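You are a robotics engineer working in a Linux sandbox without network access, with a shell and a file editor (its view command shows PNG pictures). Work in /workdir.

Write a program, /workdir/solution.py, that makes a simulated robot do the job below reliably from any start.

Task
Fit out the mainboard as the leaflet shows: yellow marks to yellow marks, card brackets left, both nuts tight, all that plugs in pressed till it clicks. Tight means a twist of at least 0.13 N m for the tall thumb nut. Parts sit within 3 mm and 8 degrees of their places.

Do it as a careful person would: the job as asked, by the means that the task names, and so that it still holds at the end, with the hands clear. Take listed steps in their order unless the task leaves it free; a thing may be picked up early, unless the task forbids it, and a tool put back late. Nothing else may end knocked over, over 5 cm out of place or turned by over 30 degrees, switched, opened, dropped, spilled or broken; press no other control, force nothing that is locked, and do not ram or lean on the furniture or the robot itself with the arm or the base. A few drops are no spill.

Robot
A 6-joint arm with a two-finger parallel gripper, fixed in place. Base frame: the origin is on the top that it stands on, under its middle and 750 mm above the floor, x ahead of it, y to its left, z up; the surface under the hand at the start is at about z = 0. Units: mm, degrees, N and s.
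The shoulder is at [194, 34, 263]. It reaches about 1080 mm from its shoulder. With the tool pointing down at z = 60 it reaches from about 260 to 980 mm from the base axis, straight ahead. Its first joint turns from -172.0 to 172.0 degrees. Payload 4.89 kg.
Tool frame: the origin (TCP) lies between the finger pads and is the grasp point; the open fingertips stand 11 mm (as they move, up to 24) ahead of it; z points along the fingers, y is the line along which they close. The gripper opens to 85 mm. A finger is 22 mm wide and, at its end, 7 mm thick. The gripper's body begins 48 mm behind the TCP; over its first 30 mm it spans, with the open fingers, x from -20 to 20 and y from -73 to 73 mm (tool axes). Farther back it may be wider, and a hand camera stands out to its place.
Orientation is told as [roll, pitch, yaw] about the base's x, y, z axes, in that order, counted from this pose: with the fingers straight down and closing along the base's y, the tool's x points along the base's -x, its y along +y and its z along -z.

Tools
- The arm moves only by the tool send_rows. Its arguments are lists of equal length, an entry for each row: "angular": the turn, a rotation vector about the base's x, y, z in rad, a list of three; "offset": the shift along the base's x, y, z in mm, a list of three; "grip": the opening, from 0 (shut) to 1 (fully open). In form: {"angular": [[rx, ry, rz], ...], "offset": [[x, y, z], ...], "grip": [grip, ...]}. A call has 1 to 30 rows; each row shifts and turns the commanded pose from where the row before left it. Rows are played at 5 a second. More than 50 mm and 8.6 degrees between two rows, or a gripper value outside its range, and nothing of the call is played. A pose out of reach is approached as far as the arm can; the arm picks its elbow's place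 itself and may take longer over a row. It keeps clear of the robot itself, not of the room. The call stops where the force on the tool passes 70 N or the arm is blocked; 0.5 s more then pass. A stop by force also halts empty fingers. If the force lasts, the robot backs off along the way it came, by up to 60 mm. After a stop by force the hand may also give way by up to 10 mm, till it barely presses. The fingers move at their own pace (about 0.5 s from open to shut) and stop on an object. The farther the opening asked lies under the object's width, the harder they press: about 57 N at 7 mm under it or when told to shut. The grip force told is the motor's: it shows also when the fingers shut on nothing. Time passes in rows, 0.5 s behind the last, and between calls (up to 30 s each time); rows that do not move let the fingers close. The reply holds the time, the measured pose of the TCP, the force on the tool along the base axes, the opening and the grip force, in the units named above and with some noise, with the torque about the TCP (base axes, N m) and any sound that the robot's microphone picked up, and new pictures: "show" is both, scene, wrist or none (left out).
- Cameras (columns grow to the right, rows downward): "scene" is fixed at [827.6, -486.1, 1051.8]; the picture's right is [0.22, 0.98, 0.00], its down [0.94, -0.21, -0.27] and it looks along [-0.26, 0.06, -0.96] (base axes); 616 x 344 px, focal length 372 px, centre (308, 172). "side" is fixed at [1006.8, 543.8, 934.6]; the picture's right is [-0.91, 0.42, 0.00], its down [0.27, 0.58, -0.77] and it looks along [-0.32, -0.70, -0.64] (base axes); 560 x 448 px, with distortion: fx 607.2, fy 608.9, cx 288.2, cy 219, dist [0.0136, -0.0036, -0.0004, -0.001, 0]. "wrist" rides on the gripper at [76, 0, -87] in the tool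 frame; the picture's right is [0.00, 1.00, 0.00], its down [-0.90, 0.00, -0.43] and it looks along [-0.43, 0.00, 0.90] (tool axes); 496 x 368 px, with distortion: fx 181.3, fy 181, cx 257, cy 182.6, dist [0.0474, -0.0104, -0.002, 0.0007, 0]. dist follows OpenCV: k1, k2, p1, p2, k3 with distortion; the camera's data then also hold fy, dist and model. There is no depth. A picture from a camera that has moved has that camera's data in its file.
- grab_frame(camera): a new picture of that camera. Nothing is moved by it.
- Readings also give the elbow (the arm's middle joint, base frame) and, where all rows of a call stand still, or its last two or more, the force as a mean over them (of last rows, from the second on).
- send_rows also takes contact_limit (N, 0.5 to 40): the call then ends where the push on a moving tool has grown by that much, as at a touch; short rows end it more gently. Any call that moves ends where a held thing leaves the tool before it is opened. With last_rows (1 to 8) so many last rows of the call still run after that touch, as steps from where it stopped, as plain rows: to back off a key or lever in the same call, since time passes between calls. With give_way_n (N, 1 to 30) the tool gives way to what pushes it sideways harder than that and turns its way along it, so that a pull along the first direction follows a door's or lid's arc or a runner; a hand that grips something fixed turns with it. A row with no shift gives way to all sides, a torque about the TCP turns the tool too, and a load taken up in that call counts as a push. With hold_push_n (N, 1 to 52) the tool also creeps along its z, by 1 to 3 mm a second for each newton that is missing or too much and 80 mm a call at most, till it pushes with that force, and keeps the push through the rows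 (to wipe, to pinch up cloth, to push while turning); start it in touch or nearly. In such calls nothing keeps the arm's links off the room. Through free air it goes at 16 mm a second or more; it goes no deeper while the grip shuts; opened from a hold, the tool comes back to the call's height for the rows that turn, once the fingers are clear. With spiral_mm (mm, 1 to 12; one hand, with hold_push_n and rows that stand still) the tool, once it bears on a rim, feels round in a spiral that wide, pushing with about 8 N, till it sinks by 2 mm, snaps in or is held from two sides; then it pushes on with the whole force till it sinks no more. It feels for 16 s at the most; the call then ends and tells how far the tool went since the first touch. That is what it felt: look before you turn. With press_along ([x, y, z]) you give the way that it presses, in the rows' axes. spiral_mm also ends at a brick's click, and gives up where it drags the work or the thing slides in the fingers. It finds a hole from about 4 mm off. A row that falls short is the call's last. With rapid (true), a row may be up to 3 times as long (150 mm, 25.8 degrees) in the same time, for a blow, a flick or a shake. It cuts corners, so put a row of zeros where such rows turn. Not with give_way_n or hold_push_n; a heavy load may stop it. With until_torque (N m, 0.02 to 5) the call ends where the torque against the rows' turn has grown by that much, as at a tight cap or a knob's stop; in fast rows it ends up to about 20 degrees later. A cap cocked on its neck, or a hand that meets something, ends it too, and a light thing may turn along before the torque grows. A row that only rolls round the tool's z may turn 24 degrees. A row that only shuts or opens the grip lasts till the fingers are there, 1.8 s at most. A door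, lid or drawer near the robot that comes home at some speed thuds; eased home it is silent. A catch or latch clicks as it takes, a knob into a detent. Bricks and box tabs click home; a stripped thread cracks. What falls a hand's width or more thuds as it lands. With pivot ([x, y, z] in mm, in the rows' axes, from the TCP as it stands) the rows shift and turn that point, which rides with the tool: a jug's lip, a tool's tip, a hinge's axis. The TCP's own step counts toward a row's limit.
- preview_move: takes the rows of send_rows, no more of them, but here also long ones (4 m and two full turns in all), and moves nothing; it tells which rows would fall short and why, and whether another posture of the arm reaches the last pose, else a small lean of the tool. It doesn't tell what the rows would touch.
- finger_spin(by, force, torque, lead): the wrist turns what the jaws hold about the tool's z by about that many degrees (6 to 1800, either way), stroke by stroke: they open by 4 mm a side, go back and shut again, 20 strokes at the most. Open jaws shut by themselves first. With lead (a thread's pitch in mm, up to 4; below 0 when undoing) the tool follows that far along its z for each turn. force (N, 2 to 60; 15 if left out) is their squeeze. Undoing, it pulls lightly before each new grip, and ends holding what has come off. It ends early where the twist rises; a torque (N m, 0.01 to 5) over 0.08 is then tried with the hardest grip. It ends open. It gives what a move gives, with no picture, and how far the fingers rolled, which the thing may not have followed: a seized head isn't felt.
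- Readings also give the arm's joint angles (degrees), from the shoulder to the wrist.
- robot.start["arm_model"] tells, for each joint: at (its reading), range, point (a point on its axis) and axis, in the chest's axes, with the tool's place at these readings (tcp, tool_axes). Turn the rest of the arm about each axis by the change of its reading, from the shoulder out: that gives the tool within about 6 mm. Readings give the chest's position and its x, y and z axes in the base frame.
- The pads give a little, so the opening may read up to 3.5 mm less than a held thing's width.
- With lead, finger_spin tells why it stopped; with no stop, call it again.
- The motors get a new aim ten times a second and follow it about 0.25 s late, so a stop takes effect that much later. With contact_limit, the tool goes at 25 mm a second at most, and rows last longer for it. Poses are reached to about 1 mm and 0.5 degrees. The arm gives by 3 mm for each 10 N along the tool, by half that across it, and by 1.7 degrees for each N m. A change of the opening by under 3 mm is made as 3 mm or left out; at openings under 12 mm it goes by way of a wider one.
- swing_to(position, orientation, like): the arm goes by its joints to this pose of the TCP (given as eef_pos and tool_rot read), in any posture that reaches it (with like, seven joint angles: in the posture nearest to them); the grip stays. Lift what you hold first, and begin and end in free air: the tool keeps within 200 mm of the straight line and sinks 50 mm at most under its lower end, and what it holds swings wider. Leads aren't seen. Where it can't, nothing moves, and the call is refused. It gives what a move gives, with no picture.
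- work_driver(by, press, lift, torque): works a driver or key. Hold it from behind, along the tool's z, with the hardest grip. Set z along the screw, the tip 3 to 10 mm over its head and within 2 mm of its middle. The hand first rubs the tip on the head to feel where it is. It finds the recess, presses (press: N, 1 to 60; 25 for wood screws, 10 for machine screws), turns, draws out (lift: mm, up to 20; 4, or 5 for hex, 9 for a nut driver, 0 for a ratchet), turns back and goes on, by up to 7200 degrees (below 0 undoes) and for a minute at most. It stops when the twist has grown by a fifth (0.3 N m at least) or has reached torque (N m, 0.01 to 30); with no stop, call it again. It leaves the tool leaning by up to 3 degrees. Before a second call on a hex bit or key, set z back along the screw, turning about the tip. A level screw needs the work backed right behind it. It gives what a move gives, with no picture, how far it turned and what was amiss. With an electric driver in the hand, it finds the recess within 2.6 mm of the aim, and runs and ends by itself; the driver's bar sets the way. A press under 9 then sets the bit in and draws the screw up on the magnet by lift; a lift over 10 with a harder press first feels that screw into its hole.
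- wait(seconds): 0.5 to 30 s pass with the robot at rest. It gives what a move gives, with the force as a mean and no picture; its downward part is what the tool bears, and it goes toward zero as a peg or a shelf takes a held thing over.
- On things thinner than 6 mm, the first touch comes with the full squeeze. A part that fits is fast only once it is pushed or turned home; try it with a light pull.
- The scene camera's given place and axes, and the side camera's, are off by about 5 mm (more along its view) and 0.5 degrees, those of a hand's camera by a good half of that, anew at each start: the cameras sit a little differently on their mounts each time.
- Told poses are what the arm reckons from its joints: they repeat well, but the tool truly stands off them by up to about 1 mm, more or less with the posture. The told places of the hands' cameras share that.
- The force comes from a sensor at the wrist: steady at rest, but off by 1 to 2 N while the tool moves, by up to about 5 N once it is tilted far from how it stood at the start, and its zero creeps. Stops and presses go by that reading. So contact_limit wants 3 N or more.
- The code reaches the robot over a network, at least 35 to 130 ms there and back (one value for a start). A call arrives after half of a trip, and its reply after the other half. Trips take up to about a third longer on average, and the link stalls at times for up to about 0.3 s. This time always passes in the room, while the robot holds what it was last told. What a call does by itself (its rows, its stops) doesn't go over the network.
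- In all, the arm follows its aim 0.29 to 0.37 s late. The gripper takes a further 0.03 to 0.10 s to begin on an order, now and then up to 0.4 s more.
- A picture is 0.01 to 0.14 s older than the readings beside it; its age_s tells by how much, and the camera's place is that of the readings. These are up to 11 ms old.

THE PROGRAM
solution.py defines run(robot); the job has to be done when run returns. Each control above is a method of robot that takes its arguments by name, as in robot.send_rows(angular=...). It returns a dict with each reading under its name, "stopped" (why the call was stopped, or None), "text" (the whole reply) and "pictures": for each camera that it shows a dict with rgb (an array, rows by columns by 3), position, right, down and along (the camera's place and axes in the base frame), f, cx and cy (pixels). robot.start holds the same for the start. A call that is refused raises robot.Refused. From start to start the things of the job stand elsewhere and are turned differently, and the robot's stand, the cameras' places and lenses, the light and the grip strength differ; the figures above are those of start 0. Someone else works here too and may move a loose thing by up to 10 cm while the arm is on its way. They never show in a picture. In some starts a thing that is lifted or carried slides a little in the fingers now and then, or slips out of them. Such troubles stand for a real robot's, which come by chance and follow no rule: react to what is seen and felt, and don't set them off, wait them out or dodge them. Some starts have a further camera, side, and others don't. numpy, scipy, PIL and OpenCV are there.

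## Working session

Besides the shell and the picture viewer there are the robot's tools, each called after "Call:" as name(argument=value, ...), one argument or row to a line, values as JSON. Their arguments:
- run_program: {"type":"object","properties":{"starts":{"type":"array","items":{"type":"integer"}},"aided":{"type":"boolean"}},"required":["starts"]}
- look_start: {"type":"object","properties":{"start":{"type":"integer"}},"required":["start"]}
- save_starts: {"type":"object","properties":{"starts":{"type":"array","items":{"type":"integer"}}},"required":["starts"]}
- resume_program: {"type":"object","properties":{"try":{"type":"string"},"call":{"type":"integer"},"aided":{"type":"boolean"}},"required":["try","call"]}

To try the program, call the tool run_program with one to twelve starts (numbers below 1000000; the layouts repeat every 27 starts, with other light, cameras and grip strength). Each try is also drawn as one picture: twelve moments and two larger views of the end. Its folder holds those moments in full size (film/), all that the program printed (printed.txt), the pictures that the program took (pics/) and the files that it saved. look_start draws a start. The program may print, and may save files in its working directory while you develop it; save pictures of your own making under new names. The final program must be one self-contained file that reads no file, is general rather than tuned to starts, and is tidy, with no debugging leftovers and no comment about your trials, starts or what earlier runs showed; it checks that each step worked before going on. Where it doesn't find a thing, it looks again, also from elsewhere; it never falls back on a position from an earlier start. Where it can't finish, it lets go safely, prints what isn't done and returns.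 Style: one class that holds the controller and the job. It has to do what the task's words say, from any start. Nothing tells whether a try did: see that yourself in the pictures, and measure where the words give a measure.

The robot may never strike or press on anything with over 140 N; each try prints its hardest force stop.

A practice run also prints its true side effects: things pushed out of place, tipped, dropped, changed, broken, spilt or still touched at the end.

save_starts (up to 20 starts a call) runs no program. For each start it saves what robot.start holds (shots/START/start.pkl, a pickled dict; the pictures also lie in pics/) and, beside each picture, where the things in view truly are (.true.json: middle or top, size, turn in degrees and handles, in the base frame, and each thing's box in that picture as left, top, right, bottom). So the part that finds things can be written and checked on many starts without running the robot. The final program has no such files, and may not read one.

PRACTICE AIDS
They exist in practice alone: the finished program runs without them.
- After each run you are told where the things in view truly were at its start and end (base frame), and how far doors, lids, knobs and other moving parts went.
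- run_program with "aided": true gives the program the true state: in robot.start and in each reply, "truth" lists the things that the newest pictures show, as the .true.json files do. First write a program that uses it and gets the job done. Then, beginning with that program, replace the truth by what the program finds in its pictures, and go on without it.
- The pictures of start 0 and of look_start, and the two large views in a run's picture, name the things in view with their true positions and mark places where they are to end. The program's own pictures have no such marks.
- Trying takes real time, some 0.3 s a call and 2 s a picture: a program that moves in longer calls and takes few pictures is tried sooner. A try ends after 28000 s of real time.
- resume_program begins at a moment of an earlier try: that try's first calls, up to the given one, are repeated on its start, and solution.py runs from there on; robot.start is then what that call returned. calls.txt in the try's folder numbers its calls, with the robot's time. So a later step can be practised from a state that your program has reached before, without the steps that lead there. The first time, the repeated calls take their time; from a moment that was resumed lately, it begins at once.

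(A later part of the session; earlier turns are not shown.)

```bash
cd /workdir; wc -c src/*; cat src/a_geometry.py
```

```text
 17426 src/a_geometry.py
 12686 src/b_models.py
 21217 src/c_finding.py
  6977 src/d_grips.py
  8055 src/e_motion.py
 17120 src/f_seeing.py
 25779 src/g_handling.py
109260 total
"""Fits out a mainboard as its leaflet shows.

Every part is a small model made of boxes and rods. The hand camera is calibrated on the board,
parts are found by fitting their edges to its pictures, and each one is looked at again in the
fingers before it is lowered into its seat by feel. Units are mm, degrees and N.
"""
from collections import namedtuple
from contextlib import suppress
from functools import lru_cache
from itertools import compress, count as counting, islice, product
from types import SimpleNamespace as Record

import cv2
import numpy as np
from scipy import ndimage, optimize
from scipy.spatial import cKDTree
from scipy.spatial.transform import Rotation

# ---------------------------------------------------------------- poses (4 x 4 matrices)

UP = np.array([0.0, 0.0, 1.0])


def shift(x=0.0, y=0.0, z=0.0):
    pose = np.eye(4)
    pose[:3, 3] = x, y, z
    return pose


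def turn(axis, degrees):
    pose = np.eye(4)
    pose[:3, :3] = Rotation.from_euler(axis, degrees, degrees=True).as_matrix()
    return pose


def place(x, y, z, yaw=0.0):
    return shift(x, y, z) @ turn("z", yaw)


def inverse(pose):
    return np.linalg.inv(pose)


def carry(pose, points):
    return np.asarray(points, float) @ pose[:3, :3].T + pose[:3, 3]


def centre(thing):
    return carry(thing.pose, thing.model.middle)


def nudged(pose, step, about=None):
    """The pose shifted by step[:3] and turned by step[3:] (degrees) about a point."""
    about = pose[:3, 3] if about is None else about
    rotation = Rotation.from_rotvec(step[3:6], degrees=True).as_matrix()
    moved = np.eye(4)
    moved[:3, :3] = rotation @ pose[:3, :3]
    moved[:3, 3] = rotation @ (pose[:3, 3] - about) + about + step[:3]
    return moved


def difference(start, end):
    """The step that nudges one pose into another."""
    rotation = Rotation.from_matrix(end[:3, :3] @ start[:3, :3].T)
    return np.r_[end[:3, 3] - start[:3, 3], rotation.as_rotvec(degrees=True)]


def length(vectors):
    return np.linalg.norm(vectors, axis=-1)


def unit(vectors):
    return vectors / np.maximum(length(vectors), 1e-9)[..., None]


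def heading(vector):
    return float(np.degrees(np.arctan2(vector[1], vector[0])))


def wrap(degrees, period=360.0):
    return (degrees + period / 2) % period - period / 2


def lean(pose):
    """How far a pose's z axis stands off the vertical."""
    return float(np.degrees(np.arccos(np.clip(pose[2, 2], -1, 1))))


# ---------------------------------------------------------------- shapes

Solid = namedtuple("Solid", "round middle half bore tint edges")


def box(width, depth, low, high, x=0.0, y=0.0, bore=None, tint=None, edges="all"):
    """A block, or with a bore (width, depth) a rim. edges: which of them show in pictures."""
    return Solid(False, np.array([x, y, (low + high) / 2]),
                 np.array([width, depth, high - low]) / 2,
                 None if bore is None else np.array(bore) / 2, tint, edges)


def rod(diameter, low, high, x=0.0, y=0.0, bore=None, tint=None, edges="all"):
    """An upright cylinder, or with a bore a tube."""
    bore = None if bore is None else (bore, bore)
    return box(diameter, diameter, low, high, x, y, bore, tint, edges)._replace(round=True)


def distance(solids, points):
    """Signed distance from points to the nearest of the solids."""
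    least = np.full(points.shape[:-1], np.inf)
    for solid in solids:
        local = np.abs(points - solid.middle)
        if solid.round:
            radius = np.hypot(local[..., 0], local[..., 1])
            out = np.stack([radius - solid.half[0], local[..., 2] - solid.half[2]], -1)
        else:
            out = local - solid.half
        gap = length(np.maximum(out, 0)) + np.minimum(out.max(-1), 0)
        if solid.bore is not None:
            inside = solid.bore[0] - radius if solid.round else (solid.bore - local[..., :2]).min(-1)
            gap = np.maximum(gap, inside)
        least = np.minimum(least, gap)
    return least


def parting(first, second, pose):
    """The gap between two models, the second at a pose in the first one's axes."""
    return min(distance(first.solids, carry(pose, second.skin)).min(),
               distance(second.solids, carry(inverse(pose), first.skin)).min())


def crossing(is_round, half, starts, rays):
    """Where rays enter and leave a box or an upright cylinder that lies about the origin."""
    rays = np.where(np.abs(rays) < 1e-9, 1e-9, rays)
    first, second = (-half - starts) / rays, (half - starts) / rays
    enter, leave = np.minimum(first, second).max(-1), np.maximum(first, second).min(-1)
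    if is_round:
        a = (rays[:, :2] ** 2).sum(-1)
        b = (rays[:, :2] * starts[:, :2]).sum(-1)
        c = (starts[:, :2] ** 2).sum(-1) - half[0] ** 2
        root = np.sqrt(np.maximum(b * b - a * c, 0))
        enter, leave = np.maximum(enter, (-b - root) / a), np.minimum(leave, (-b + root) / a)
    return enter, leave


def hidden(solids, points, eye):
    """Which points the solids hide from the eye."""
    covered = np.zeros(len(points), bool)
    rays = eye - points
    ends = np.vstack([points, eye])
    middles, halves = np.array([(solid.middle, solid.half) for solid in solids]).swapaxes(0, 1)
    between = ((middles + halves > ends.min(0)) & (middles - halves < ends.max(0))).all(1)
    for solid in compress(solids, between):
        starts = points - solid.middle
        enter, leave = crossing(solid.round, np.maximum(solid.half - 0.06, 0.01), starts, rays)
        enter, leave = np.maximum(enter, 0), np.minimum(leave, 1)
        hit = leave > enter
        if solid.bore is not None and hit.any():
            free_from, free_to = crossing(solid.round, np.r_[solid.bore + 0.06, 1e4], starts, rays)
            hit &= (free_from > enter) | (free_to < leave)
        covered |= hit
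    return covered


def skin(solid, spacing):
    """Points all over a solid's faces."""
    axes = [np.linspace(-1, 1, max(int(2 * half / spacing + 1.5), 2)) for half in solid.half]
    grid = np.stack(np.meshgrid(*axes), -1).reshape(-1, 3)
    grid = grid[np.abs(grid).max(1) > 0.999]
    if solid.round:
        grid[:, :2] = unit(grid[:, :2]) * np.abs(grid[:, :2]).max(1, keepdims=True)
    points = grid * solid.half + solid.middle
    return points[distance([solid], points) < 0.05]


def stroke(start, end):
    """Points along a straight edge, as rows of point, direction and the length each stands for."""
    start, end = np.asarray(start, float), np.asarray(end, float)
    size = length(end - start)
    if size < 2.4:
        return np.zeros((0, 7))
    count = int(np.clip(size / 1.3, 2, 22))
    margin = min(0.8 / size, 0.2)
    along = margin + (1 - 2 * margin) * (np.arange(count) + 0.5) / count
    rest = np.r_[(end - start) / size, min(size / count, 2.5)]
    return np.c_[start + np.outer(along, end - start), np.tile(rest, (count, 1))]


def outline(is_round, middle, half, z):
    if is_round:
        count = int(np.clip(half[0] * 4.8, 12, 48))
        angle = np.arange(count) * 2 * np.pi / count
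        cos, sin, zero = np.cos(angle), np.sin(angle), np.zeros(count)
        share = min(2 * np.pi * half[0] / count, 2.5)
        return np.c_[middle[0] + half[0] * cos, middle[1] + half[0] * sin, zero + z,
                     -sin, cos, zero, zero + share]
    return polygon([(middle[0] + i * half[0], middle[1] + j * half[1])
                    for i, j in ((1, 1), (-1, 1), (-1, -1), (1, -1))], z)


def polygon(corners, z):
    return np.vstack([stroke((*a, z), (*b, z)) for a, b in zip(corners, corners[1:] + corners[:1])])


def shape(solids, marks=()):
    """A model: its solids, its fixed edges, its corners and its middle."""
    edges, corners = list(marks), []
    for solid in solids:
        low, high = solid.middle[2] - solid.half[2], solid.middle[2] + solid.half[2]
        if solid.round:
            foot = outline(True, solid.middle, solid.half, 0)[:, :2]
        else:
            foot = solid.middle[:2] + solid.half[:2] * np.array([(1, 1), (-1, 1), (-1, -1), (1, -1)])
        corners += [(*point, z) for point in foot for z in (low, high)]
        for z in {"all": (high, low), "top": (high,), "none": ()}[solid.edges]:
            edges += [outline(solid.round, solid.middle, half, z)
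                      for half in (solid.half, solid.bore) if half is not None]
        if solid.edges == "all" and not solid.round:
            edges += [stroke((*point, low), (*point, high)) for point in foot]
    corners = np.array(corners)
    middle = (corners.min(0) + corners.max(0)) / 2
    radius = length(corners - middle).max()
    return Record(solids=solids, edges=np.vstack(edges + [np.zeros((0, 7))]), corners=corners,
                  middle=middle, half=corners.max(0) - middle, radius=radius,
                  skin=np.vstack([skin(solid, 2 + radius / 10) for solid in solids]))


def edges_from(model, eye):
    """The model's edges, with the flanks of its rods as they show from the eye."""
    edges = [model.edges]
    for solid in model.solids:
        toward = (eye - solid.middle)[:2]
        if solid.round and solid.edges == "all" and length(toward) > solid.half[0] + 1:
            spread = np.arccos(solid.half[0] / length(toward))
            for angle in np.arctan2(toward[1], toward[0]) + np.array([spread, -spread]):
                foot = solid.middle + solid.half[0] * np.array([np.cos(angle), np.sin(angle), 0])
                edges.append(stroke(foot - solid.half * UP, foot + solid.half * UP))
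    return np.vstack(edges)


# ---------------------------------------------------------------- pictures


def make_view(picture, gain=1.0):
    pose = shift(*picture["position"])
    axes = np.transpose([picture["right"], picture["down"], picture["along"]])
    pose[:3, :3] = Rotation.from_matrix(axes).as_matrix()
    return Record(pose=pose, focal=np.array([picture["f"], picture.get("fy", picture["f"])]),
                  centre=np.array([picture["cx"], picture["cy"]]) - 0.5,
                  distortion=np.array(picture.get("dist", np.zeros(5)), float),
                  image=(picture["rgb"] * gain).astype(np.float32), blockers=[], cache={}, stress=0.0)


def project(view, points):
    """Pixel (column, row) of each point; far outside the picture if it can't be seen."""
    local = (np.asarray(points, float) - view.pose[:3, 3]) @ view.pose[:3, :3]
    depth = np.maximum(local[..., 2], 1e-3)
    x, y = np.clip(local[..., 0] / depth, -2, 2), np.clip(local[..., 1] / depth, -2, 2)
    k1, k2, p1, p2, k3 = view.distortion
    r2 = x * x + y * y
    gain = 1 + r2 * (k1 + r2 * (k2 + r2 * k3))
    flat = np.stack([x * gain + 2 * p1 * x * y + p2 * (r2 + 2 * x * x),
                     y * gain + p1 * (r2 + 2 * y * y) + 2 * p2 * x * y], -1)
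    return np.where((r2 < 4)[..., None], flat * view.focal + view.centre, -1e4)


def sight(view, pixels):
    """The direction in which each pixel looks."""
    matrix = np.diag([*view.focal, 1.0])
    matrix[:2, 2] = view.centre
    flat = cv2.undistortPoints(np.asarray(pixels, float).reshape(-1, 1, 2), matrix, view.distortion)
    return unit(np.c_[flat[:, 0], np.ones(len(flat))] @ view.pose[:3, :3].T)


def on_level(view, pixels, z):
    rays = sight(view, pixels)
    return view.pose[:3, 3] + rays * (z - view.pose[2, 3]) / rays[:, 2:]


def sample(image, pixels, smoothly=cv2.INTER_LINEAR):
    """The image's values at any array of pixels."""
    flat = pixels.reshape(-1, 2).astype(np.float32)
    padded = np.zeros((max(1, -(-len(flat) // 1024)) * 1024, 2), np.float32)
    padded[:len(flat)] = flat
    values = cv2.remap(image, padded.reshape(-1, 1024, 2), None, smoothly,
                       borderMode=cv2.BORDER_REPLICATE)
    values = values.reshape((-1,) + image.shape[2:])[:len(flat)]
    return values.reshape(pixels.shape[:-1] + image.shape[2:])


def framed(view, pixels, margin=3):
    rows, columns = view.image.shape[:2]
    return ((pixels > margin) & (pixels < (columns - 1 - margin, rows - 1 - margin))).all(-1)


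def in_sight(view, points, others=()):
    """Which points lie in the picture with neither the hand nor other things before them."""
    seen = framed(view, project(view, points))
    eye = view.pose[:3, 3]
    for thing in [*view.blockers, *others]:
        if seen.any():
            back = inverse(thing.pose)
            seen[seen] = ~hidden(thing.model.solids, carry(back, points[seen]), carry(back, eye))
    return seen


def in_the_way(views, things, point, radius):
    """The things that may stand between a view and what lies within a radius of a point."""
    if not things:
        return []
    lines = np.vstack([np.linspace(point, view.pose[:3, 3], 20) for view in views])
    return [thing for thing in things if
            (np.abs(carry(inverse(thing.pose), lines) - thing.model.middle)
             < thing.model.half + radius + 8).all(1).any()]


def visible_edges(view, model, pose, others=()):
    eye = carry(inverse(pose), view.pose[:3, 3])
    edges = edges_from(model, eye)
    edges = edges[~hidden(model.solids, edges[:, :3], eye)]
    return edges[in_sight(view, carry(pose, edges[:, :3]), others)]


def drawn(view, edges, pose):
    """Edge points in the room and in the picture, their normals there and their share of it."""
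    points = carry(pose, edges[:, :3])
    pixels = project(view, points)
    along = (project(view, points + 0.1 * edges[:, 3:6] @ pose[:3, :3].T) - pixels) / 0.1
    normals = unit(along)[:, ::-1] * (1, -1)
    shares = np.minimum(length(along) * edges[:, 6], 3.0)
    cells = np.unique(np.floor(pixels / 2) @ (1, 4096), return_inverse=True)[1]
    shares /= np.maximum(np.bincount(cells, shares) / 3, 1)[cells]
    return points, pixels, normals, shares * (1 - view.stress * normals[:, 0] ** 2)


def pixel_rates(view, points):
    """How each point's pixel moves with a shift of the point: points x 2 x 3."""
    pixels = project(view, points)
    return np.stack([project(view, points + 0.1 * axis) - pixels for axis in np.eye(3)], -1) / 0.1


def steps_across(view, pixels, normals, reach):
    """The colour steps met on a short line across each edge point: their offsets and strengths."""
    offsets = np.arange(-reach - 1.5, reach + 1.6, 0.5)
    line = pixels[:, None] + offsets[:, None] * normals[:, None]
    along = (normals[:, ::-1] * (1, -1))[:, None]
    colours = sum(sample(view.image, line + k * along, cv2.INTER_CUBIC) for k in (-0.8, 0, 0.8)) / 3
    slope = length(colours[:, 2:] - colours[:, :-2])
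    before, here, after = slope[:, :-2], slope[:, 1:-1], slope[:, 2:]
    peak = (here >= before) & (here > after)
    fine = 0.25 * (after - before) / np.maximum(2 * here - before - after, 1e-6)
    strongest = ndimage.maximum_filter1d(here, 11, axis=1)
    strength = here ** 2 / (here ** 2 + 7.0 ** 2 + (0.3 * strongest) ** 2)
    return offsets[2:-2] + np.where(peak, fine, 0), np.where(peak, strength, 0)


def fit_edges(views, model, pose, doubt, reach=(4.0, 2.0), others=(), prior=None):
    """Moves a pose till the model's edges lie on the pictures' edges.

    doubt: how far the pose may be off the prior, as three shifts and three turns along the
    room's axes, or as a matrix whose columns are such steps. The score tells which part of
    the edges was found.
    """
    doubt = np.asarray(doubt, float)
    doubt = np.diag(doubt) if doubt.ndim == 1 else doubt
    centring = shift(*model.middle)
    others = in_the_way(views, others, carry(pose, model.middle), model.radius)
    pose = pose @ centring
    prior = pose if prior is None else prior @ centring
    for span in reach:
        rates, offsets, strengths, shares = [], [], [], []
        for view in views:
            placed = pose @ inverse(centring)
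            points, pixels, normals, share = drawn(
                view, visible_edges(view, model, placed, others), placed)
            push = np.einsum("ni,nij->nj", normals, pixel_rates(view, points))
            rates.append(np.c_[push, np.radians(np.cross(points - pose[:3, 3], push))])
            offset, strength = steps_across(view, pixels, normals, span + 1)
            offsets.append(offset), strengths.append(strength), shares.append(share)
        rates, offsets, strengths, shares = map(np.concatenate, (rates, offsets, strengths, shares))
        if len(shares) < 8:
            return Record(pose=pose @ inverse(centring), score=0.0, seen=0.0, spread=doubt)
        back = difference(pose, prior)
        step = back - doubt @ np.linalg.lstsq(doubt, back, rcond=1e-6)[0]
        basis = rates @ doubt
        for width in np.geomspace(span * 0.6, max(span * 0.2, 0.45), 7):
            moved = (rates @ step)[:, None]
            votes = strengths * np.exp(-0.5 * ((offsets - moved) / width) ** 2)
            total = votes.sum(1)
            aims = (votes * offsets).sum(1) / np.maximum(total, 1e-9)
            weights = shares * total / (total + 0.25) / (12 * width ** 2)
            normal = basis.T @ (basis * weights[:, None]) + np.eye(doubt.shape[1])
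            step = back + doubt @ np.linalg.solve(normal, basis.T @ (weights * (aims - rates @ back)))
        pose = nudged(pose, step)
    misses = offsets - (rates @ step)[:, None]
    found = (strengths * np.exp(-0.5 * (misses / 0.7) ** 2)).max(1)
    return Record(pose=pose @ inverse(centring), score=float(found @ shares / shares.sum()),
                  seen=float(shares.sum()), spread=doubt @ np.linalg.cholesky(inverse(normal)))
```

```bash
cd /workdir; cat src/b_models.py
```

```text
# ---------------------------------------------------------------- the things
# The mat's origin lies on its top, under the middle of the board's usual place, and its axes are
# the leaflet's: x to the right, y up the page. The board has the same axes, with its origin on
# its green card. A part's origin is the middle of its underside; it is mounted without a turn.

MAT_THICKNESS = 6.0
CARD_LEVEL = 16.7
HOLDER_LEVEL = 8.0
PAIR = (1, -1)

MAT = shape([box(920, 400, -MAT_THICKNESS, 0, y=-40, tint="mat", edges="top")])
LEAFLET_SPACE = shape([box(580, 120, 0, 305, y=60)])
LEAFLET_FOOT = shift(0, 185, -MAT_THICKNESS) @ turn("x", -24)

SOCKET_Y = 56.0
STUD_YS = (4.0, 108.0)
STICK_XS = (-58.0, -84.0, 58.0, 84.0)
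BOARD = shape(
    [box(269.5, 269.5, -CARD_LEVEL, -7.7, edges="top"),
     box(243.8, 243.8, -1.6, 0, tint="green", edges="top"),
     box(43.5, 43.5, 0, 2.2, y=SOCKET_Y),
     box(34.2, 34.2, 2.2, 2.9, y=SOCKET_Y, tint="yellow", edges="top"),
     box(36.2, 36.2, 0, 4, 62, -58, bore=(32.6, 32.6)),
     rod(24.8, 0, 4.3, 32, -104, bore=20.9),
     rod(21, 0, 2, 32, -104, edges="none"),
     box(18.2, 10.9, 0, 10.5, 106, -58),
     box(14.3, 11.3, 0, 6.4, 72, -104),
     box(19.3, 11.3, 0, 6.4, 104, -104),
     box(17.4, 99.4, 0, 21.3, -112.8, 50, tint="white"),
     box(9.8, 54.8, 0, 13, 111.9, 57.4, tint="white")]
    + [box(size - 0.1, 7.8, 0, 7.2, size / 2 - 88.1, y, tint="white")
       for size, y in ((95.5, -42), (45.5, -81), (31.5, -109))]
    + [box(7.7, 139.2, 0, 6, x, 48) for x in STICK_XS]
    + [box(7.5, 3.7, 0, 8.7, x, 119.5, tint="yellow") for x in STICK_XS]
    + [box(*size, 0, 5.1, i * x, SOCKET_Y + j * y, edges="none") for i in PAIR for j in PAIR
       for *size, x, y in ((9.6, 2.6, 16.8, 20.3), (2.6, 9.6, 20.3, 16.8))]
    + [rod(4.9, 0, 26, y=y) for y in STUD_YS]
    + [rod(5.4, 0, 7.1, 40 * side, y, edges="top") for side in PAIR for y in (98, 106, 114)],
    [polygon([(-36.8, 14.2), (-23, 14.2), (-36.8, 28)], 0.1), outline(False, (62, -58), (9, 9), 0.1)]
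    + [outline(True, (116 * i, 116 * j), (2.95,), 1.3) for i in PAIR for j in PAIR])


def holder(x, y, width, depth, *fittings):
    slab = box(width, depth, 0, HOLDER_LEVEL, x, y, tint="pink")
    return shape([slab] + [fitting._replace(tint="pink") for fitting in fittings])


HOLDERS = [
    holder(-300, 50, 180, 180, box(116, 30, 8, 15.7, -297.2, 105), box(66, 30, 8, 15.7, -322.2, 50),
           box(52, 30, 8, 15.7, -329.2, -5)),
    holder(-270, -115, 170, 80, box(23, 72, 8, 18, -270, -115), box(24, 24, 8, 18, -329, -115),
           rod(12, 8, 18, -208, -115)),
    holder(300, 45, 160, 160, *(box(18, 148, 8, 15.5, 243 + 38 * k, 45) for k in range(4))),
    holder(270, -90, 130, 40, *(box(size, 16.5, 8, 15, x, -90)
                                for size, x in ((20, 225), (25, 270), (24, 315)))),
    holder(220, -180, 160, 40, *(rod(3.5, 8, 16, 160 + 40 * k, -180) for k in range(4)))]
SLABS = shape([model.solids[0] for model in HOLDERS])
BENCH = shape([box(980, 430, -10, -MAT_THICKNESS, y=-25, tint="wood"), BOARD.solids[1]._replace(
    middle=UP)] + MAT.solids + SLABS.solids)


def blade_marks():
    corners = np.array([(10.5, 3.4, 0), (25.2, 5.8, 0), (25.2, -5.8, 0), (10.5, -3.4, 0)])
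    return [polygon([tuple(p[:2]) for p in carry(turn("z", k * 360 / 7), corners)], 19)
            for k in range(7)]


def kind(name, model, ways, pinches, reach, seats, mouth, inside, homes=(), **traits):
    """What there is to know of a part.

    ways: in how many turns it fits (0: in any). pinches: where the fingers may take it, as the axis
    that they close along (None: any level one), the width there and the middle. reach: how high
    above its underside the fingertips stay. seats: its places on the board. mouth: how far above
    such a place it would stand on the rim. inside: under what height it has gone in. homes: where
    on the mat it is kept.

    Traits. clicks: it has to be pressed home. stiff: that may take more than the fingers can hold.
    flips: either side may be up. bladed: it can't stand up by itself. proud: it is too flat to be
    held all the way in, and is let go about that far above its seat. gap: the room that the fingers
    need beside it. play: how far off its turn may be judged.
    """
    traits = dict(clicks=True, stiff=False, flips=False, bladed=False, proud=0.0, gap=0.8,
                  play=0.0) | traits
    dense = np.vstack([skin(solid, 0.7 + model.radius / 70) for solid in model.solids])
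    return Record(name=name, model=model, ways=ways, pinches=pinches, reach=reach, mouth=mouth,
                  inside=inside, dense=dense, seats=[shift(*seat) for seat in seats],
                  homes=[place(*home) for home in homes], **traits)


def card(name, blade, right, thickness, tint, slot_y, home_y):
    left, middle = -33.05 - blade / 2, 3.85 - thickness / 2
    model = shape([box(blade, 1.6, 0, 8, tint="yellow"),
                   box(right - left, thickness, 8, 63.1, (left + right) / 2, middle, tint=tint),
                   box(right - left - 1.4, 1.6, 63.1, 64, (left + right - 1.4) / 2),
                   box(1, 18, 8, 75.9, left - 0.7, -4)])
    pinches = [("y", thickness, x, middle, 50) for x in (0, right / 2, left / 2)]
    pinches += [("z", 64, x, 0, 32) for x in (0, blade / 2 - 12, 12 - blade / 2)]
    pinches += [("z", 56, x, 0, 36) for x in (blade / 2 + 14, -blade / 2 - 14)]
    return kind(name, model, 1, pinches, reach=40, seats=[(blade / 2 - 84.9, slot_y, 1)], mouth=6.3,
                inside=4, homes=[(blade / 2 - 341.7, home_y, 8, 0)], bladed=True, stiff=True)


PROCESSOR = kind(
    "processor",
    shape([box(37.5, 37.5, 0, 1.6), box(35.3, 35.3, 1.6, 4.2, tint="metal"),
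           box(6, 6, 4.2, 4.25, -13.6, -13.6, tint="yellow", edges="none")],
          [stroke((-17.4, -2.6, 4.3), (-2.6, -17.4, 4.3))]),
    ways=1, pinches=[("x", 37.5, 0, 0, 1), ("y", 37.5, 0, 0, 1)], reach=-1.5,
    seats=[(0, SOCKET_Y, 2.9)], mouth=2.2, inside=4, homes=[(-329, -115, 18, 90)],
    clicks=False, proud=1.3, gap=-0.1)
SPACER = kind(
    "spacer", shape([rod(14, 0, 13, bore=5.7, tint="white")]),
    ways=0, pinches=[(None, 14, 0, 0, 6.5)], reach=3,
    seats=[(0, y, 0) for y in STUD_YS], mouth=26.5, inside=1.5,
    homes=[(x, -180, 8, 0) for x in (160, 200)], clicks=False, flips=True)
FRAME = kind(
    "socket frame", shape([box(56.4, 56.4, 0, 6.5, bore=(44.4, 44.4), tint="red")]),
    ways=4, pinches=[("x", 56.4, 0, 0, 3), ("y", 56.4, 0, 0, 3)], reach=1.5,
    seats=[(0, SOCKET_Y, 0)], mouth=7.1, inside=1.4, homes=[(-270, -115, 18, 0)],
    clicks=False, flips=True)
SINK = kind(
    "heat sink",
    shape([box(56, 56, 9.6, 32, tint="metal"), box(20, 124, 6, 8.8, tint="metal"),
           box(34, 34, 0, 6, edges="none")],
          [outline(True, (0, 52 * side), (3.5,), 8.9) for side in PAIR]),
    ways=2, pinches=[("x", 56, 0, 0, 21), ("y", 56, 0, 0, 28)], reach=15,
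    seats=[(0, SOCKET_Y, 7.1)], mouth=13.5, inside=1.5, homes=[(-90, -185, 0, 90)], clicks=False)
NUT = kind(
    "thumb nut", shape([rod(13, 0, 25.4, tint="metal"), rod(21.8, 25.4, 41, tint="metal")]),
    ways=0, pinches=[(None, 21.8, 0, 0, 33)], reach=26,
    seats=[(0, y, 16) for y in STUD_YS], mouth=10.5, inside=8,
    homes=[(x, -180, 8, 0) for x in (240, 280)], clicks=False)
FAN = kind(
    "fan",
    shape([box(60, 60, 5.8, 20, tint="dark"), rod(21, 20, 20.05, tint="white", edges="none")]
          + [box(2, 44, 0, 5.8, 29.2 * side) for side in PAIR],
          [outline(True, (0, 0), (27.8,), 20.1)] + blade_marks()),
    ways=2, pinches=[("x", 60, 0, 0, 13), ("y", 60, 0, 0, 13)], reach=7,
    seats=[(0, SOCKET_Y, 33.3)], mouth=5.8, inside=3.8, homes=[(50, -185, 0, 0)], stiff=True)
STICK = kind(
    "memory stick",
    shape([box(1.4, 52.2, 0, 7, y=-40.4, tint="yellow"), box(1.4, 76.2, 0, 7, y=28.4, tint="yellow"),
           box(6.8, 113, 7, 35.5, y=-10, tint="blue"), box(6.8, 20, 7, 35.5, y=56.5, tint="yellow")]),
    ways=1, pinches=[("x", 6.8, 0, y, 22) for y in (0, 30, -30, 52, -52)]
    + [("z", 35.5, 0, y, 17.75) for y in (10, 30, -35, 50, -50)], reach=20,
    seats=[(x, 48, 1) for x in STICK_XS], mouth=6, inside=3.5,
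    homes=[(243 + 38 * k, 45, 8, 0) for k in range(4)], bladed=True, stiff=True, gap=-0.1)
CELL = kind(
    "coin cell", shape([rod(20, 0, 3.2, tint="metal")]),
    ways=0, pinches=[(None, 20, 0, 0, 1.6)], reach=-1.2,
    seats=[(32, -104, 2)], mouth=3.5, inside=5.5, homes=[(-208, -115, 18, 0)], proud=4.2, gap=-0.1)
COOLER = kind(
    "chipset cooler",
    shape([box(30, 30, 0, 16, tint="copper")],
          [outline(False, (6.49 * i, 6.49 * j), (2.08, 2.08), 16.1)
           for i in range(-2, 3) for j in range(-2, 3)]),
    ways=4, pinches=[("x", 30, 0, 0, 8), ("y", 30, 0, 0, 8)], reach=6,
    seats=[(62, -58, 0)], mouth=4, inside=2.8, stiff=True)
BOOT_STICK = kind(
    "boot stick", shape([box(12, 4.5, 0, 12), box(18, 9, 12, 44, tint="orange")]),
    ways=2, pinches=[("y", 9, 0, 0, 30), ("x", 18, 0, 0, 30)], reach=24,
    seats=[(106, -58, 1)], mouth=8.5, inside=4, homes=[(315, -90, 8, 0)], bladed=True)
SWITCH = kind(
    "power switch",
    shape([box(13, 4.8, 0, 7, tint="dark"), box(16, 14, 7, 20, tint="green"), rod(9, 20, 21.6)]),
    ways=2, pinches=[("y", 14, 0, 0, 13.5), ("x", 16, 0, 0, 13.5)], reach=9,
    seats=[(104, -104, 0.5)], mouth=5.5, inside=2.5, homes=[(270, -90, 8, 0)])
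BEEPER = kind(
    "beeper", shape([box(8, 4.8, 0, 7.3, tint="dark"), rod(15, 7.3, 20.7, tint="dark")]),
    ways=2, pinches=[(None, 15, 0, 0, 14)], reach=9,
    seats=[(72, -104, 0.5)], mouth=5.5, inside=2.5, homes=[(225, -90, 8, 0)], play=10.0)
GRAPHICS_CARD = card("graphics card", 89, 71.95, 14.7, "dark", -42, 105)
SOUND_CARD = card("sound card", 39, 71.95, 8.7, "red", -81, 50)
NETWORK_CARD = card("network card", 25, 38.95, 8.7, "teal", -109, -5)
LEAFLET_ORDER = [PROCESSOR, SPACER, FRAME, SINK, NUT, FAN, STICK, CELL, COOLER, BOOT_STICK, SWITCH,
                 BEEPER, GRAPHICS_CARD, SOUND_CARD, NETWORK_CARD]


# ---------------------------------------------------------------- the robot

FULL_OPENING = 85.0
CAMERA_SPOT = np.array([76.0, 0.0, -86.0])
UPPER_ARM, FOREARM, ARM_OFFSET, WRIST_LINK, HAND_LENGTH = 425.0, 392.0, 134.0, 100.0, 242.0


def aimed(yaw, tilt=0.0):
    """The tool pointing down, its camera looking toward yaw, the fingers swung that way by tilt."""
    return turn("z", yaw) @ turn("y", 180 - tilt)


def fingertip(opening):
    """How far the fingertips stand ahead of the TCP."""
    return np.sqrt(57.0 ** 2 - (opening / 2 - 6.5) ** 2) - 32.8


@lru_cache
def hand(opening):
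    """The gripper's shape in the tool's axes, with points on its skin."""
    tip, half = fingertip(opening), opening / 2
    wide = max(half + 30, 62)
    pads = [box(22, 7, tip - 38, tip, y=side * (half + 3.5)) for side in PAIR]
    backs = [box(15, 6, tip - 40, tip - 7, y=side * (half + 10)) for side in PAIR]
    body = [box(39, 2 * wide, -100, -56), rod(76, -200, -100), box(24, 36, -125, -82, -44)]
    for side in PAIR:
        inner = min(half + 3, 20)
        body += [box(39, wide - inner, -56, tip - 54, y=side * (wide + inner) / 2),
                 box(30, 30, tip - 54, tip - 38, y=side * (half + 15))]
    model = shape(pads + backs + body)
    body += [box(34, 50, -122, -80, 83), box(39, 40, -56, -44)]
    model.skin = np.vstack([skin(solid, spacing) for solids, spacing in ((pads, 3.5), (backs, 7), (body, 16))
                            for solid in solids])
    return model


def posture(base, tool):
    """The first and last joints' angles, points along the arm, and what it has to spare."""
    forward = tool[:3, 2]
    wrist = tool[:3, 3] - HAND_LENGTH * forward - base
    swing = heading(wrist) - np.degrees(np.arcsin(min(ARM_OFFSET / length(wrist[:2]), 1)))
    outward, sideways = turn("z", swing)[:3, :2].T
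    link = unit(np.cross(forward, sideways))
    inner = wrist - WRIST_LINK * link
    end = inner - ARM_OFFSET * sideways
    span = length(end)
    bend = np.clip((UPPER_ARM ** 2 + span ** 2 - FOREARM ** 2) / (2 * UPPER_ARM * span), -1, 1)
    rise = np.arctan2(end[2], end @ outward) + np.arccos(bend)
    elbow = UPPER_ARM * (np.cos(rise) * outward + np.sin(rise) * UP)
    joints = [wrist + 70 * forward, wrist - 20 * forward, wrist, inner, end - 20 * sideways, end, elbow]
    spine = np.vstack([np.linspace(a, b, int(length(b - a) / 40) + 2)
                       for a, b in zip(joints, joints[1:])])
    roll = np.degrees(np.arctan2(link @ tool[:3, 1], -link @ tool[:3, 0]))
    spare = min(UPPER_ARM + FOREARM - span, span - 240, 175 - abs(roll), length(wrist[:2]) - 210)
    return Record(swing=swing, roll=roll, spine=spine + base, spare=spare)
```

```bash
cd /workdir; cat src/c_finding.py
```

```text
# ---------------------------------------------------------------- finding things

# Each tint's hue and how far it may stray (degrees), and its ranges of saturation and brightness.
TINTS = {
    "mat": (203, 14, (0.15, 0.48), (0.33, 2)),
    "wood": (34, 10, (0.20, 0.56), (0.40, 2)),
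    "pink": (352, 24, (0.08, 0.42), (0.36, 2)),
    "blue": (220, 16, (0.42, 2), (0.20, 2)),
    "yellow": (50, 13, (0.20, 2), (0.50, 2)),
    "green": (138, 30, (0.16, 2), (0.15, 2)),
    "red": (3, 12, (0.42, 2), (0.25, 2)),
    "orange": (26, 14, (0.44, 2), (0.35, 2)),
    "copper": (36, 24, (0.15, 2), (0.08, 2)),
    "teal": (178, 16, (0.22, 2), (0.15, 2)),
    "white": (0, 360, (-1, 0.14), (0.52, 2)),
    "dark": (0, 360, (-1, 0.45), (-1, 0.46)),
}
COLOURS = {"mat": (143, 183, 205), "pink": (243, 206, 210), "green": (125, 175, 145),
           "wood": (207, 172, 120), "white": (225, 225, 220), "yellow": (240, 215, 120), None: (140, 142, 142)}
DIRECTIONS = 8
MAP_PITCH = 2.5
BOARD_REACH = 150.0
TALL = 24.0
SURE = 0.45
LOOSE = [2, 2, 2, 12, 12, 12]


def within(values, low, high, softness):
    return np.clip(np.minimum(values - low, high - values) / softness + 0.5, 0, 1)


def tint_map(view, tint):
    """How well each pixel has a tint. What is none of the backgrounds counts as metal."""
    if tint not in view.cache:
        if tint == "metal":
            found = 1 - np.max([tint_map(view, name) for name in ("mat", "wood", "pink", "green")], 0)
        else:
            smooth = cv2.GaussianBlur(view.image, (0, 0), 0.6) / 255
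            hue, saturation, brightness = cv2.split(cv2.cvtColor(smooth, cv2.COLOR_RGB2HSV))
            middle, stray, saturations, brightnesses = TINTS[tint]
            found = (within(wrap(hue - middle), -stray, stray, 8)
                     * within(saturation, *saturations, 0.07)
                     * within(brightness, *brightnesses, 0.14))
        view.cache[tint] = found.astype(np.float32)
    return view.cache[tint]


def edge_maps(view):
    """For each direction, how much more than is usual nearby an edge faces that way at a pixel."""
    if "edges" not in view.cache:
        smooth = cv2.GaussianBlur(view.image, (0, 0), 0.7)
        dx, dy = (cv2.Sobel(smooth, cv2.CV_32F, k, 1 - k) / 8 for k in (1, 0))
        xx, xy, yy = (dx * dx).sum(-1), (dx * dy).sum(-1), (dy * dy).sum(-1)
        power = xx + yy + 1e-6
        crest = power / (power + 30) * power / ndimage.maximum_filter(power, 3)
        maps = []
        for angle in np.arange(DIRECTIONS) * np.pi / DIRECTIONS:
            cos, sin = float(np.cos(angle)), float(np.sin(angle))
            facing = crest * ((xx * cos * cos + 2 * xy * cos * sin + yy * sin * sin) / power) ** 3
            maps.append(cv2.GaussianBlur(facing, (0, 0), 0.6) - 0.6 * cv2.blur(facing, (13, 13)))
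        view.cache["edges"] = np.vstack(maps)
    return view.cache["edges"]


def match(view, model, middle, reach, pitch):
    """The likeliest flat pose of a large model within reach of a point, by its colours alone."""
    def chroma(image):
        return np.float32(image / (image.sum(-1, keepdims=True) + 30))

    def square(half):
        steps = np.arange(-int(half / pitch), int(half / pitch) + 1) * pitch
        return np.stack(np.meshgrid(steps, steps, [0.0]), -1)[:, :, 0]

    grid = square(model.radius) + model.middle
    drawing, covered = np.zeros(grid.shape), np.zeros(grid.shape[:2], bool)
    for solid in sorted(model.solids, key=lambda solid: solid.middle[2] + solid.half[2]):
        grid[..., 2] = solid.middle[2]
        inside = distance([solid], grid) < 0
        drawing[inside], covered[inside] = COLOURS[solid.tint], True
    drawing = (chroma(drawing) - chroma(drawing)[covered].mean(0)) * covered[..., None]
    pixels = project(view, ground := square(reach + model.radius) + middle)
    picture = chroma(sample(cv2.GaussianBlur(view.image, (0, 0), 1), pixels))
    picture[~framed(view, pixels)] = np.median(chroma(view.image), (0, 1))
    best, half = Record(score=-1.0), len(grid) // 2
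    for yaw in np.arange(0, 360, 3.0):
        spin = cv2.getRotationMatrix2D((half, half), -yaw, 1)
        turned, mask = (cv2.warpAffine(np.float32(layer), spin, grid.shape[:2])
                        for layer in (drawing, covered))
        scores = cv2.matchTemplate(picture - picture.mean((0, 1)), turned, cv2.TM_CCOEFF_NORMED,
                                   mask=np.uint8(mask > 0.5))
        scores[~(np.abs(scores) < 1)] = 0
        row, column = np.unravel_index(scores.argmax(), scores.shape)
        if scores[row, column] > best.score:
            pose = place(*ground[row + half, column + half], yaw) @ shift(*-model.middle[:2])
            best = Record(pose=pose, score=float(scores[row, column]))
    return best


def calibrate(views, board):
    """The board's pose and the hand camera's offset from its told place, from views all round.

    The board is taken to lie level, at the height given.
    """
    def moved(values):
        return nudged(board, np.r_[values[:2], 0, 0, 0, values[2]]), nudged(np.eye(4), values[3:])

    def misses(values):
        pose, mount = moved(values)
        return np.concatenate(
            [np.linalg.solve(fit.spread, difference(
                fit.pose @ centring, view.pose @ inverse(view.told @ mount) @ pose @ centring))
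             for view, fit in zip(views, fits)] + [values[3:] / (4, 4, 4, 0.3, 0.3, 0.3)])

    centring, values = shift(*BOARD.middle), np.zeros(9)
    for reach in ((10, 7, 5, 3), (5, 3), (3, 2), (1.5,)):
        pose, mount = moved(values)
        for view in views:
            view.pose = view.told @ mount
        fits = [fit_edges([view], BOARD, pose, [5, 5, 3, 1, 1, 2], reach) for view in views]
        values = optimize.least_squares(misses, values).x
    pose, mount = moved(values)
    for view in views:
        view.pose = view.told @ mount
    return Record(pose=pose, mount=mount, score=min(fit.score for fit in fits))


def paint(view, model, pose, others=()):
    """Points spread over the model as it shows, each one's solid, and -1 for those just around."""
    corners = project(view, carry(pose, model.corners))
    size = view.image.shape[1::-1]
    low, high = np.clip(corners.min(0), 0, size), np.clip(corners.max(0), 0, size)
    if corners.min() < -5000:
        low, high = np.zeros(2), np.array(size)
    pitch = max(np.sqrt(np.prod(high - low + 2) / (8 * model.radius + 60)), 1.0)
    margin = 3 * pitch
    grid = np.stack(np.meshgrid(*(np.arange(a - margin, b + margin, pitch)
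                                  for a, b in zip(low, high))), -1)
    back = inverse(pose)
    eye, rays = carry(back, view.pose[:3, 3]), sight(view, grid) @ pose[:3, :3]
    depth, owner = np.full(len(rays), np.inf), np.full(len(rays), -2)
    for number, solid in enumerate(model.solids):
        starts = np.broadcast_to(eye - solid.middle, rays.shape)
        enter, leave = crossing(solid.round, solid.half, starts, rays)
        if solid.bore is not None:
            free_from, free_to = crossing(solid.round, np.r_[solid.bore, 1e4], starts, rays)
            enter = np.where((free_from < enter) & (enter < free_to), free_to, enter)
        hit = (enter < leave) & (enter < depth)
        depth[hit], owner[hit] = enter[hit], number
    inside = (owner >= 0).reshape(grid.shape[:2])
    gap = ndimage.distance_transform_edt(~inside).ravel()
    around = (gap * pitch > 1.2) & (gap < 2.9)
    depth[around], owner[around] = length(eye - model.middle), -1
    points = carry(pose, eye + rays[owner > -2] * depth[owner > -2, None])
    seen = in_sight(view, points, others)
    return points[seen], owner[owner > -2][seen]


def lattice(across, step, heights=(0,)):
    """Level shifts of up to a distance, at some heights."""
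    steps = np.arange(-int(across / step), int(across / step) + 1) * step
    grid = np.stack(np.meshgrid(steps, steps, heights), -1).reshape(-1, 3)
    return grid[length(grid[:, :2]) <= across + 1e-6]


def likeness(views, model, pose, shifts=np.zeros((1, 3)), others=()):
    """How well the pictures' edges and their colours bear out the model, for each shift of it."""
    def shifted(view, points):
        moves = pixel_rates(view, points).reshape(-1, 3) @ shifts.T
        pixels = project(view, points)[:, None] + moves.reshape(-1, 2, len(shifts)).swapaxes(1, 2)
        return np.clip(pixels, 0, np.subtract(view.image.shape[1::-1], 1))

    edge_sum, edge_share = np.zeros(len(shifts)), 10.0
    tints = {solid.tint for solid in model.solids} - {None} | {"new"}
    inside, around = {tint: [] for tint in tints}, {tint: [] for tint in tints}
    for view in views:
        edges = visible_edges(view, model, pose, others)
        if len(edges) < 4:
            continue
        points, _, normals, shares = drawn(view, edges[::len(edges) // 400 + 1], pose)
        layers = np.round(np.arctan2(normals[:, 1], normals[:, 0]) / np.pi * DIRECTIONS) % DIRECTIONS
        pixels = shifted(view, points)
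        pixels[..., 1] += layers[:, None] * len(view.image)
        edge_sum += shares @ sample(edge_maps(view), pixels)
        edge_share += shares.sum()
        points, owners = paint(view, model, pose, others)
        pixels = shifted(view, points)
        for tint in tints if "new" in view.cache else tints - {"new"}:
            numbers = [n for n, solid in enumerate(model.solids) if tint in (solid.tint, "new")]
            inside[tint].append(sample(tint_map(view, tint), pixels[np.isin(owners, numbers)]))
            around[tint].append(sample(tint_map(view, tint), pixels[owners == -1]))
    colour_sum, colour_share = np.zeros(len(shifts)), 2.0
    for tint in tints:
        if inside[tint]:
            on, off = np.vstack(inside[tint]), np.vstack(around[tint])
            share = np.sqrt(len(on)) * (2 if tint == "new" else 1)
            colour_sum += share * (on.sum(0) / max(len(on), 1) - 0.7 * off.sum(0) / max(len(off), 1))
            colour_share += share
    return edge_sum / edge_share, colour_sum / colour_share


def best_shift(views, model, pose, shifts, others):
    edges, colours = likeness(views, model, pose, shifts, others)
    scores = edges + colours / 2
    return Record(score=scores.max(), pose=shift(*shifts[scores.argmax()]) @ pose)


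def climb(views, model, pose, others):
    """Turns and shifts a pose, in ever smaller steps, for as long as the pictures agree better."""
    levers = np.sqrt((model.half ** 2).sum() - model.half ** 2)
    for step in np.array([0.3, 0.15]) * min(levers.min(), 25):
        shifts = lattice(step, step / 2, np.linspace(-step, step, 5))
        best = best_shift(views, model, pose, shifts, others)
        for _ in range(5):
            for axis, side in product(range(3), PAIR):
                swing = np.r_[0, 0, 0, np.degrees(side * step / levers[axis]) * best.pose[:3, axis]]
                turned = nudged(best.pose, swing, carry(best.pose, model.middle))
                best = max(best, best_shift(views, model, turned, shifts, others),
                           key=lambda trial: trial.score)
            if best.pose is pose:
                break
            pose = best.pose
    return pose


def search(views, model, poses, shifts, doubt, others=(), keep=4, climbing=False):
    """The best fit among the poses, each tried with all the shifts and the best few refined."""
    others = in_the_way(views, others, carry(poses[0], model.middle), model.radius + length(shifts).max())
    trials = [best_shift(views, model, pose, shifts, others) for pose in poses]
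    fits = []
    for trial in sorted(trials, key=lambda trial: -trial.score)[:keep]:
        pose = climb(views, model, trial.pose, others) if climbing else trial.pose
        fit = fit_edges(views, model, pose, doubt, (3, 2, 1.5), others)
        fit.edges, fit.colours = np.ravel(likeness(views, model, fit.pose, others=others))
        fit.merit = min((fit.score + fit.edges + fit.colours / 2) / 2, 0.15 + 1.2 * fit.colours)
        fit.rank = fit.merit + 0.08 * np.log(fit.seen + 1)
        fits.append(fit)
    return max(fits, key=lambda fit: fit.rank)


def fit_in_hand(view, model, pose, pivot, slack, others=()):
    """Where a held part is: as it was gripped, unless the picture shows that it slid or swung.

    It slides downward between the pads and swings about the pivot; slack tells how far it may also
    have crept in other directions. All that shows in the edges that run across the picture.
    """
    view, axes = Record(**vars(view) | dict(stress=0.85)), view.tool[:3, :3]
    closing = axes[:, 1]
    down = unit(closing * closing[2] - UP)
    drops, drifts = (grid.ravel() for grid in np.meshgrid(
        np.arange(-4, 14.1, 0.5), np.arange(-6, 7) * slack / 2))
    shifts = np.outer(drops, down) + np.outer(drifts, np.cross(closing, down))
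    costs = (0.003 * drops + 0.001 * np.maximum(drops - 5, 0) ** 2
             + 0.01 * (np.maximum(-drops, 0) + np.abs(drifts)) / slack)
    trials = []
    for angle in range(-18, 19, 2):
        swung = nudged(pose, np.r_[0, 0, 0, angle * closing], pivot)
        scores = likeness([view], model, swung, shifts, others)[0] - costs
        cost = costs[scores.argmax()] + 0.003 * abs(angle) / slack
        trials.append((scores.max() + costs[scores.argmax()] - cost, 2.2 * cost + 0.1,
                       shift(*shifts[scores.argmax()]) @ swung))
    doubt = np.kron(np.eye(2), axes) * [slack, 0.3, slack, 0.3, 2 * slack, 0.5]
    fits = []
    for _, cost, start in [(0, 0, pose)] + sorted(trials, key=lambda trial: -trial[0])[:3]:
        fit = fit_edges([view], model, start, doubt, (2, 1.5), others)
        fit.rank = fit.score + likeness([view], model, fit.pose, others=others)[0][0] - cost
        fits.append(fit)
    return max(fits, key=lambda fit: fit.rank)


def lying_poses(kind, askew=False):
    """Poses, with its middle at the origin, in which a part may lie on a face or lean askew."""
    model = kind.model
    period = 360 / kind.ways if kind.ways else 1
    step = np.clip(320 / model.radius, 5, 22.5)
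    roll_steps = {22: 90, 45: 45, 68: 30, 90: 30} if askew else {0: 360, 68: 90, 90: 90}
    if not askew and model.half[2] < 0.6 * model.half[:2].min():
        roll_steps = {0: 360}
    if not kind.flips:
        roll_steps |= {180 - pitch: rolls for pitch, rolls in roll_steps.items()}
    poses = []
    for pitch, rolls in roll_steps.items():
        for roll in np.arange(0, period, rolls):
            tipped = turn("y", pitch) @ turn("z", roll) @ shift(*-model.middle)
            if np.ptp(carry(tipped, model.corners)[:, 2]) < 85:
                yaws = np.arange(0, 360 if pitch % 180 else period, step)
                poses += [turn("z", yaw) @ tipped for yaw in yaws]
    return poses


def resting_on(model, pose, spot):
    """The pose with the model's middle over a spot and its lowest point level with that."""
    middle = carry(pose, model.middle)
    return shift(*spot - (*middle[:2], carry(pose, model.corners)[:, 2].min())) @ pose


def upright(kind, pose):
    """Of the poses that look alike for a part that has no right way up, the one with z upward."""
    if kind.flips and pose[2, 2] < 0:
        return pose @ shift(z=2 * kind.model.middle[2]) @ turn("x", 180)
    return pose


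def plus_side_up(views, pose):
    """The pose of the coin cell, turned over if need be so that its z axis leaves the marked face."""
    over = pose @ shift(z=2 * CELL.model.middle[2]) @ turn("x", 180)
    if pose[2, 2] < 0:
        pose, over = over, pose
    marks = []
    for view in views:
        middle, around = (sample(view.image, project(view, carry(pose, points))).mean(-1) for points in (
            lattice(1.5, 0.5, [3.2]), outline(True, (0, 0), (5.5,), 3.2)[:, :3]))
        marks.append(1 - middle.min() / np.median(around))
    return pose if max(marks) > 0.06 else over


def keep_roll(part, pose, always=False):
    """A new pose for a round part, without the turn about its own axis that a fit may add."""
    if part.kind.ways and not always:
        return pose
    return pose @ turn("z", -heading((inverse(part.pose) @ pose)[:3, 0]))


def is_at(kind, pose, goal, way, angle):
    """Whether a part is within a distance and an angle of a pose, or of one that looks alike."""
    miss = inverse(goal) @ upright(kind, pose)
    twist = wrap(heading(miss[:3, 0]), 360 / kind.ways) if kind.ways and not kind.play else 0
    return (length(carry(miss, kind.model.middle) - kind.model.middle) < way
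            and max(lean(miss), abs(twist)) < angle)


def nearest(views, point, count):
    """Those of the views that show a point best."""
    showing = [view for view in views if in_sight(view, point[None])[0]]
    ranked = sorted(showing, key=lambda view: length(view.pose[:3, 3] - point))
    return [view for view in ranked[:count] if unit(view.pose[:3, 3] - point)[2] > 0.6]


def oddness(colours, surface):
    """How little each colour looks like those on a surface near it, shadows allowed for."""
    total = colours.sum(-1, keepdims=True) + 30
    looks = np.float32(np.concatenate([colours / total / 0.035, np.log(total) / 0.6], -1))
    usual = overall = np.median(looks[surface], 0)
    for _ in range(2):
        plain = np.float32(surface & (length(looks - usual) < 1.2))
        usual = ((cv2.GaussianBlur(looks * plain[..., None], (0, 0), 8) + 0.02 * overall)
                 / (cv2.GaussianBlur(plain, (0, 0), 8)[..., None] + 0.02))
    return np.clip(2 * length(looks - usual) - 1, 0, 1)


def odd_spots(views, mat, others, size):
    """The places on table, mat and holders that show an unknown thing of a size, with their strengths.

    The views are laid over each other at two heights: for flat things and for tall ones.
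    """
    steps = np.arange(-560, 560, MAP_PITCH), np.arange(-252, 180, MAP_PITCH)
    grid = np.stack(np.meshgrid(*steps, [HOLDER_LEVEL + 0.1]), -1)[:, :, 0]
    on_holder = distance(SLABS.solids, grid) < 0.5
    points = carry(mat, grid)
    tallies = np.zeros((2, *on_holder.shape, 2), np.float32)
    for view in views:
        eye = carry(inverse(mat), view.pose[:3, 3])
        rays = unit(grid - eye)
        ground = grid - rays * grid[..., 2:] / rays[..., 2:]
        beyond = (np.abs(ground - MAT.middle) - MAT.half)[..., :2]
        seen = (rays[..., 2] < -0.76) & ((beyond[..., 1] < -1) | (ground[..., 1] > 0))
        seen[seen] = in_sight(view, points[seen], others)
        if not seen.any():
            continue
        window = ndimage.find_objects(seen.astype(int))[0]
        seen, off_mat, bare = seen[window], beyond[window].max(-1) > 0, ~on_holder[window]
        colours, odd = sample(view.image, project(view, points[window])), np.ones(seen.shape)
        for surface in (~bare, bare & off_mat, bare & ~off_mat):
            if (surface & seen).sum() > 60:
                near = ndimage.binary_dilation(surface, iterations=2)
                odd[near] = np.minimum(odd, oddness(colours, surface & seen))[near]
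            else:
                seen &= ~surface
        weight = ndimage.binary_erosion(seen) * rays[window][..., 2] ** 8
        tally = np.zeros_like(tallies[0])
        tally[window] = np.stack([weight * ndimage.grey_opening(odd * seen, 3), weight], -1)
        under = tuple((eye - grid[0, 0])[:2] / MAP_PITCH)
        raising = cv2.getRotationMatrix2D(under, 0, 1 - TALL / (eye[2] - HOLDER_LEVEL))
        tallies += tally, cv2.warpAffine(tally, raising, on_holder.shape[::-1])
    odd = (tallies[..., 0] / (tallies[..., 1] + 0.03)).max(0) * np.where(on_holder, 0.7, 1)
    return peaks(odd[..., None], points - (HOLDER_LEVEL + 0.1) * UP, size)


def mark_changes(view, before, level):
    """Gives a view the tint "new" where it differs from an earlier one from about the same place."""
    grid = np.stack(np.meshgrid(*map(np.arange, view.image.shape[1::-1])), -1)
    pixels = project(before, on_level(view, grid, level)).reshape(grid.shape)
    now, then = (cv2.GaussianBlur(image, (0, 0), 0.8) + 1
                 for image in (view.image, sample(before.image, pixels, cv2.INTER_CUBIC)))
    then *= np.median(now / then, (0, 1))
    shade = np.clip((now * then).sum(-1) / (then * then).sum(-1), 0.78, 1.12)
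    slack = 5 + 0.02 * length(then) + 0.5 * length(np.hypot(*np.gradient(then, axis=(0, 1))))
    view.cache["new"] = np.float32(np.clip(length(now - shade[..., None] * then) / slack - 1, 0, 1))
    return view


def new_spots(views, board, size):
    """The places on the board where such views show a new thing of a size, with their strengths."""
    steps = np.arange(-BOARD_REACH, BOARD_REACH, MAP_PITCH)
    points = carry(board, np.stack(np.meshgrid(steps, steps, np.arange(0, 65, 8)), -1))
    new = np.mean([sample(ndimage.grey_opening(view.cache["new"], 3), project(view, points))
                   for view in views], 0)
    return peaks(new, points[:, :, 0], size)


def peaks(layers, points, size):
    """The points under which a stack of maps has a blot of a size, each behind its strength."""
    blur = max(0.3 * size, 3.5) / MAP_PITCH
    strength = ndimage.gaussian_filter(layers, (blur, blur, 0)).max(-1)
    tops = (strength == ndimage.maximum_filter(strength, 7)) & (strength > 0.12)
    return list(zip(strength[tops], points[tops]))
```

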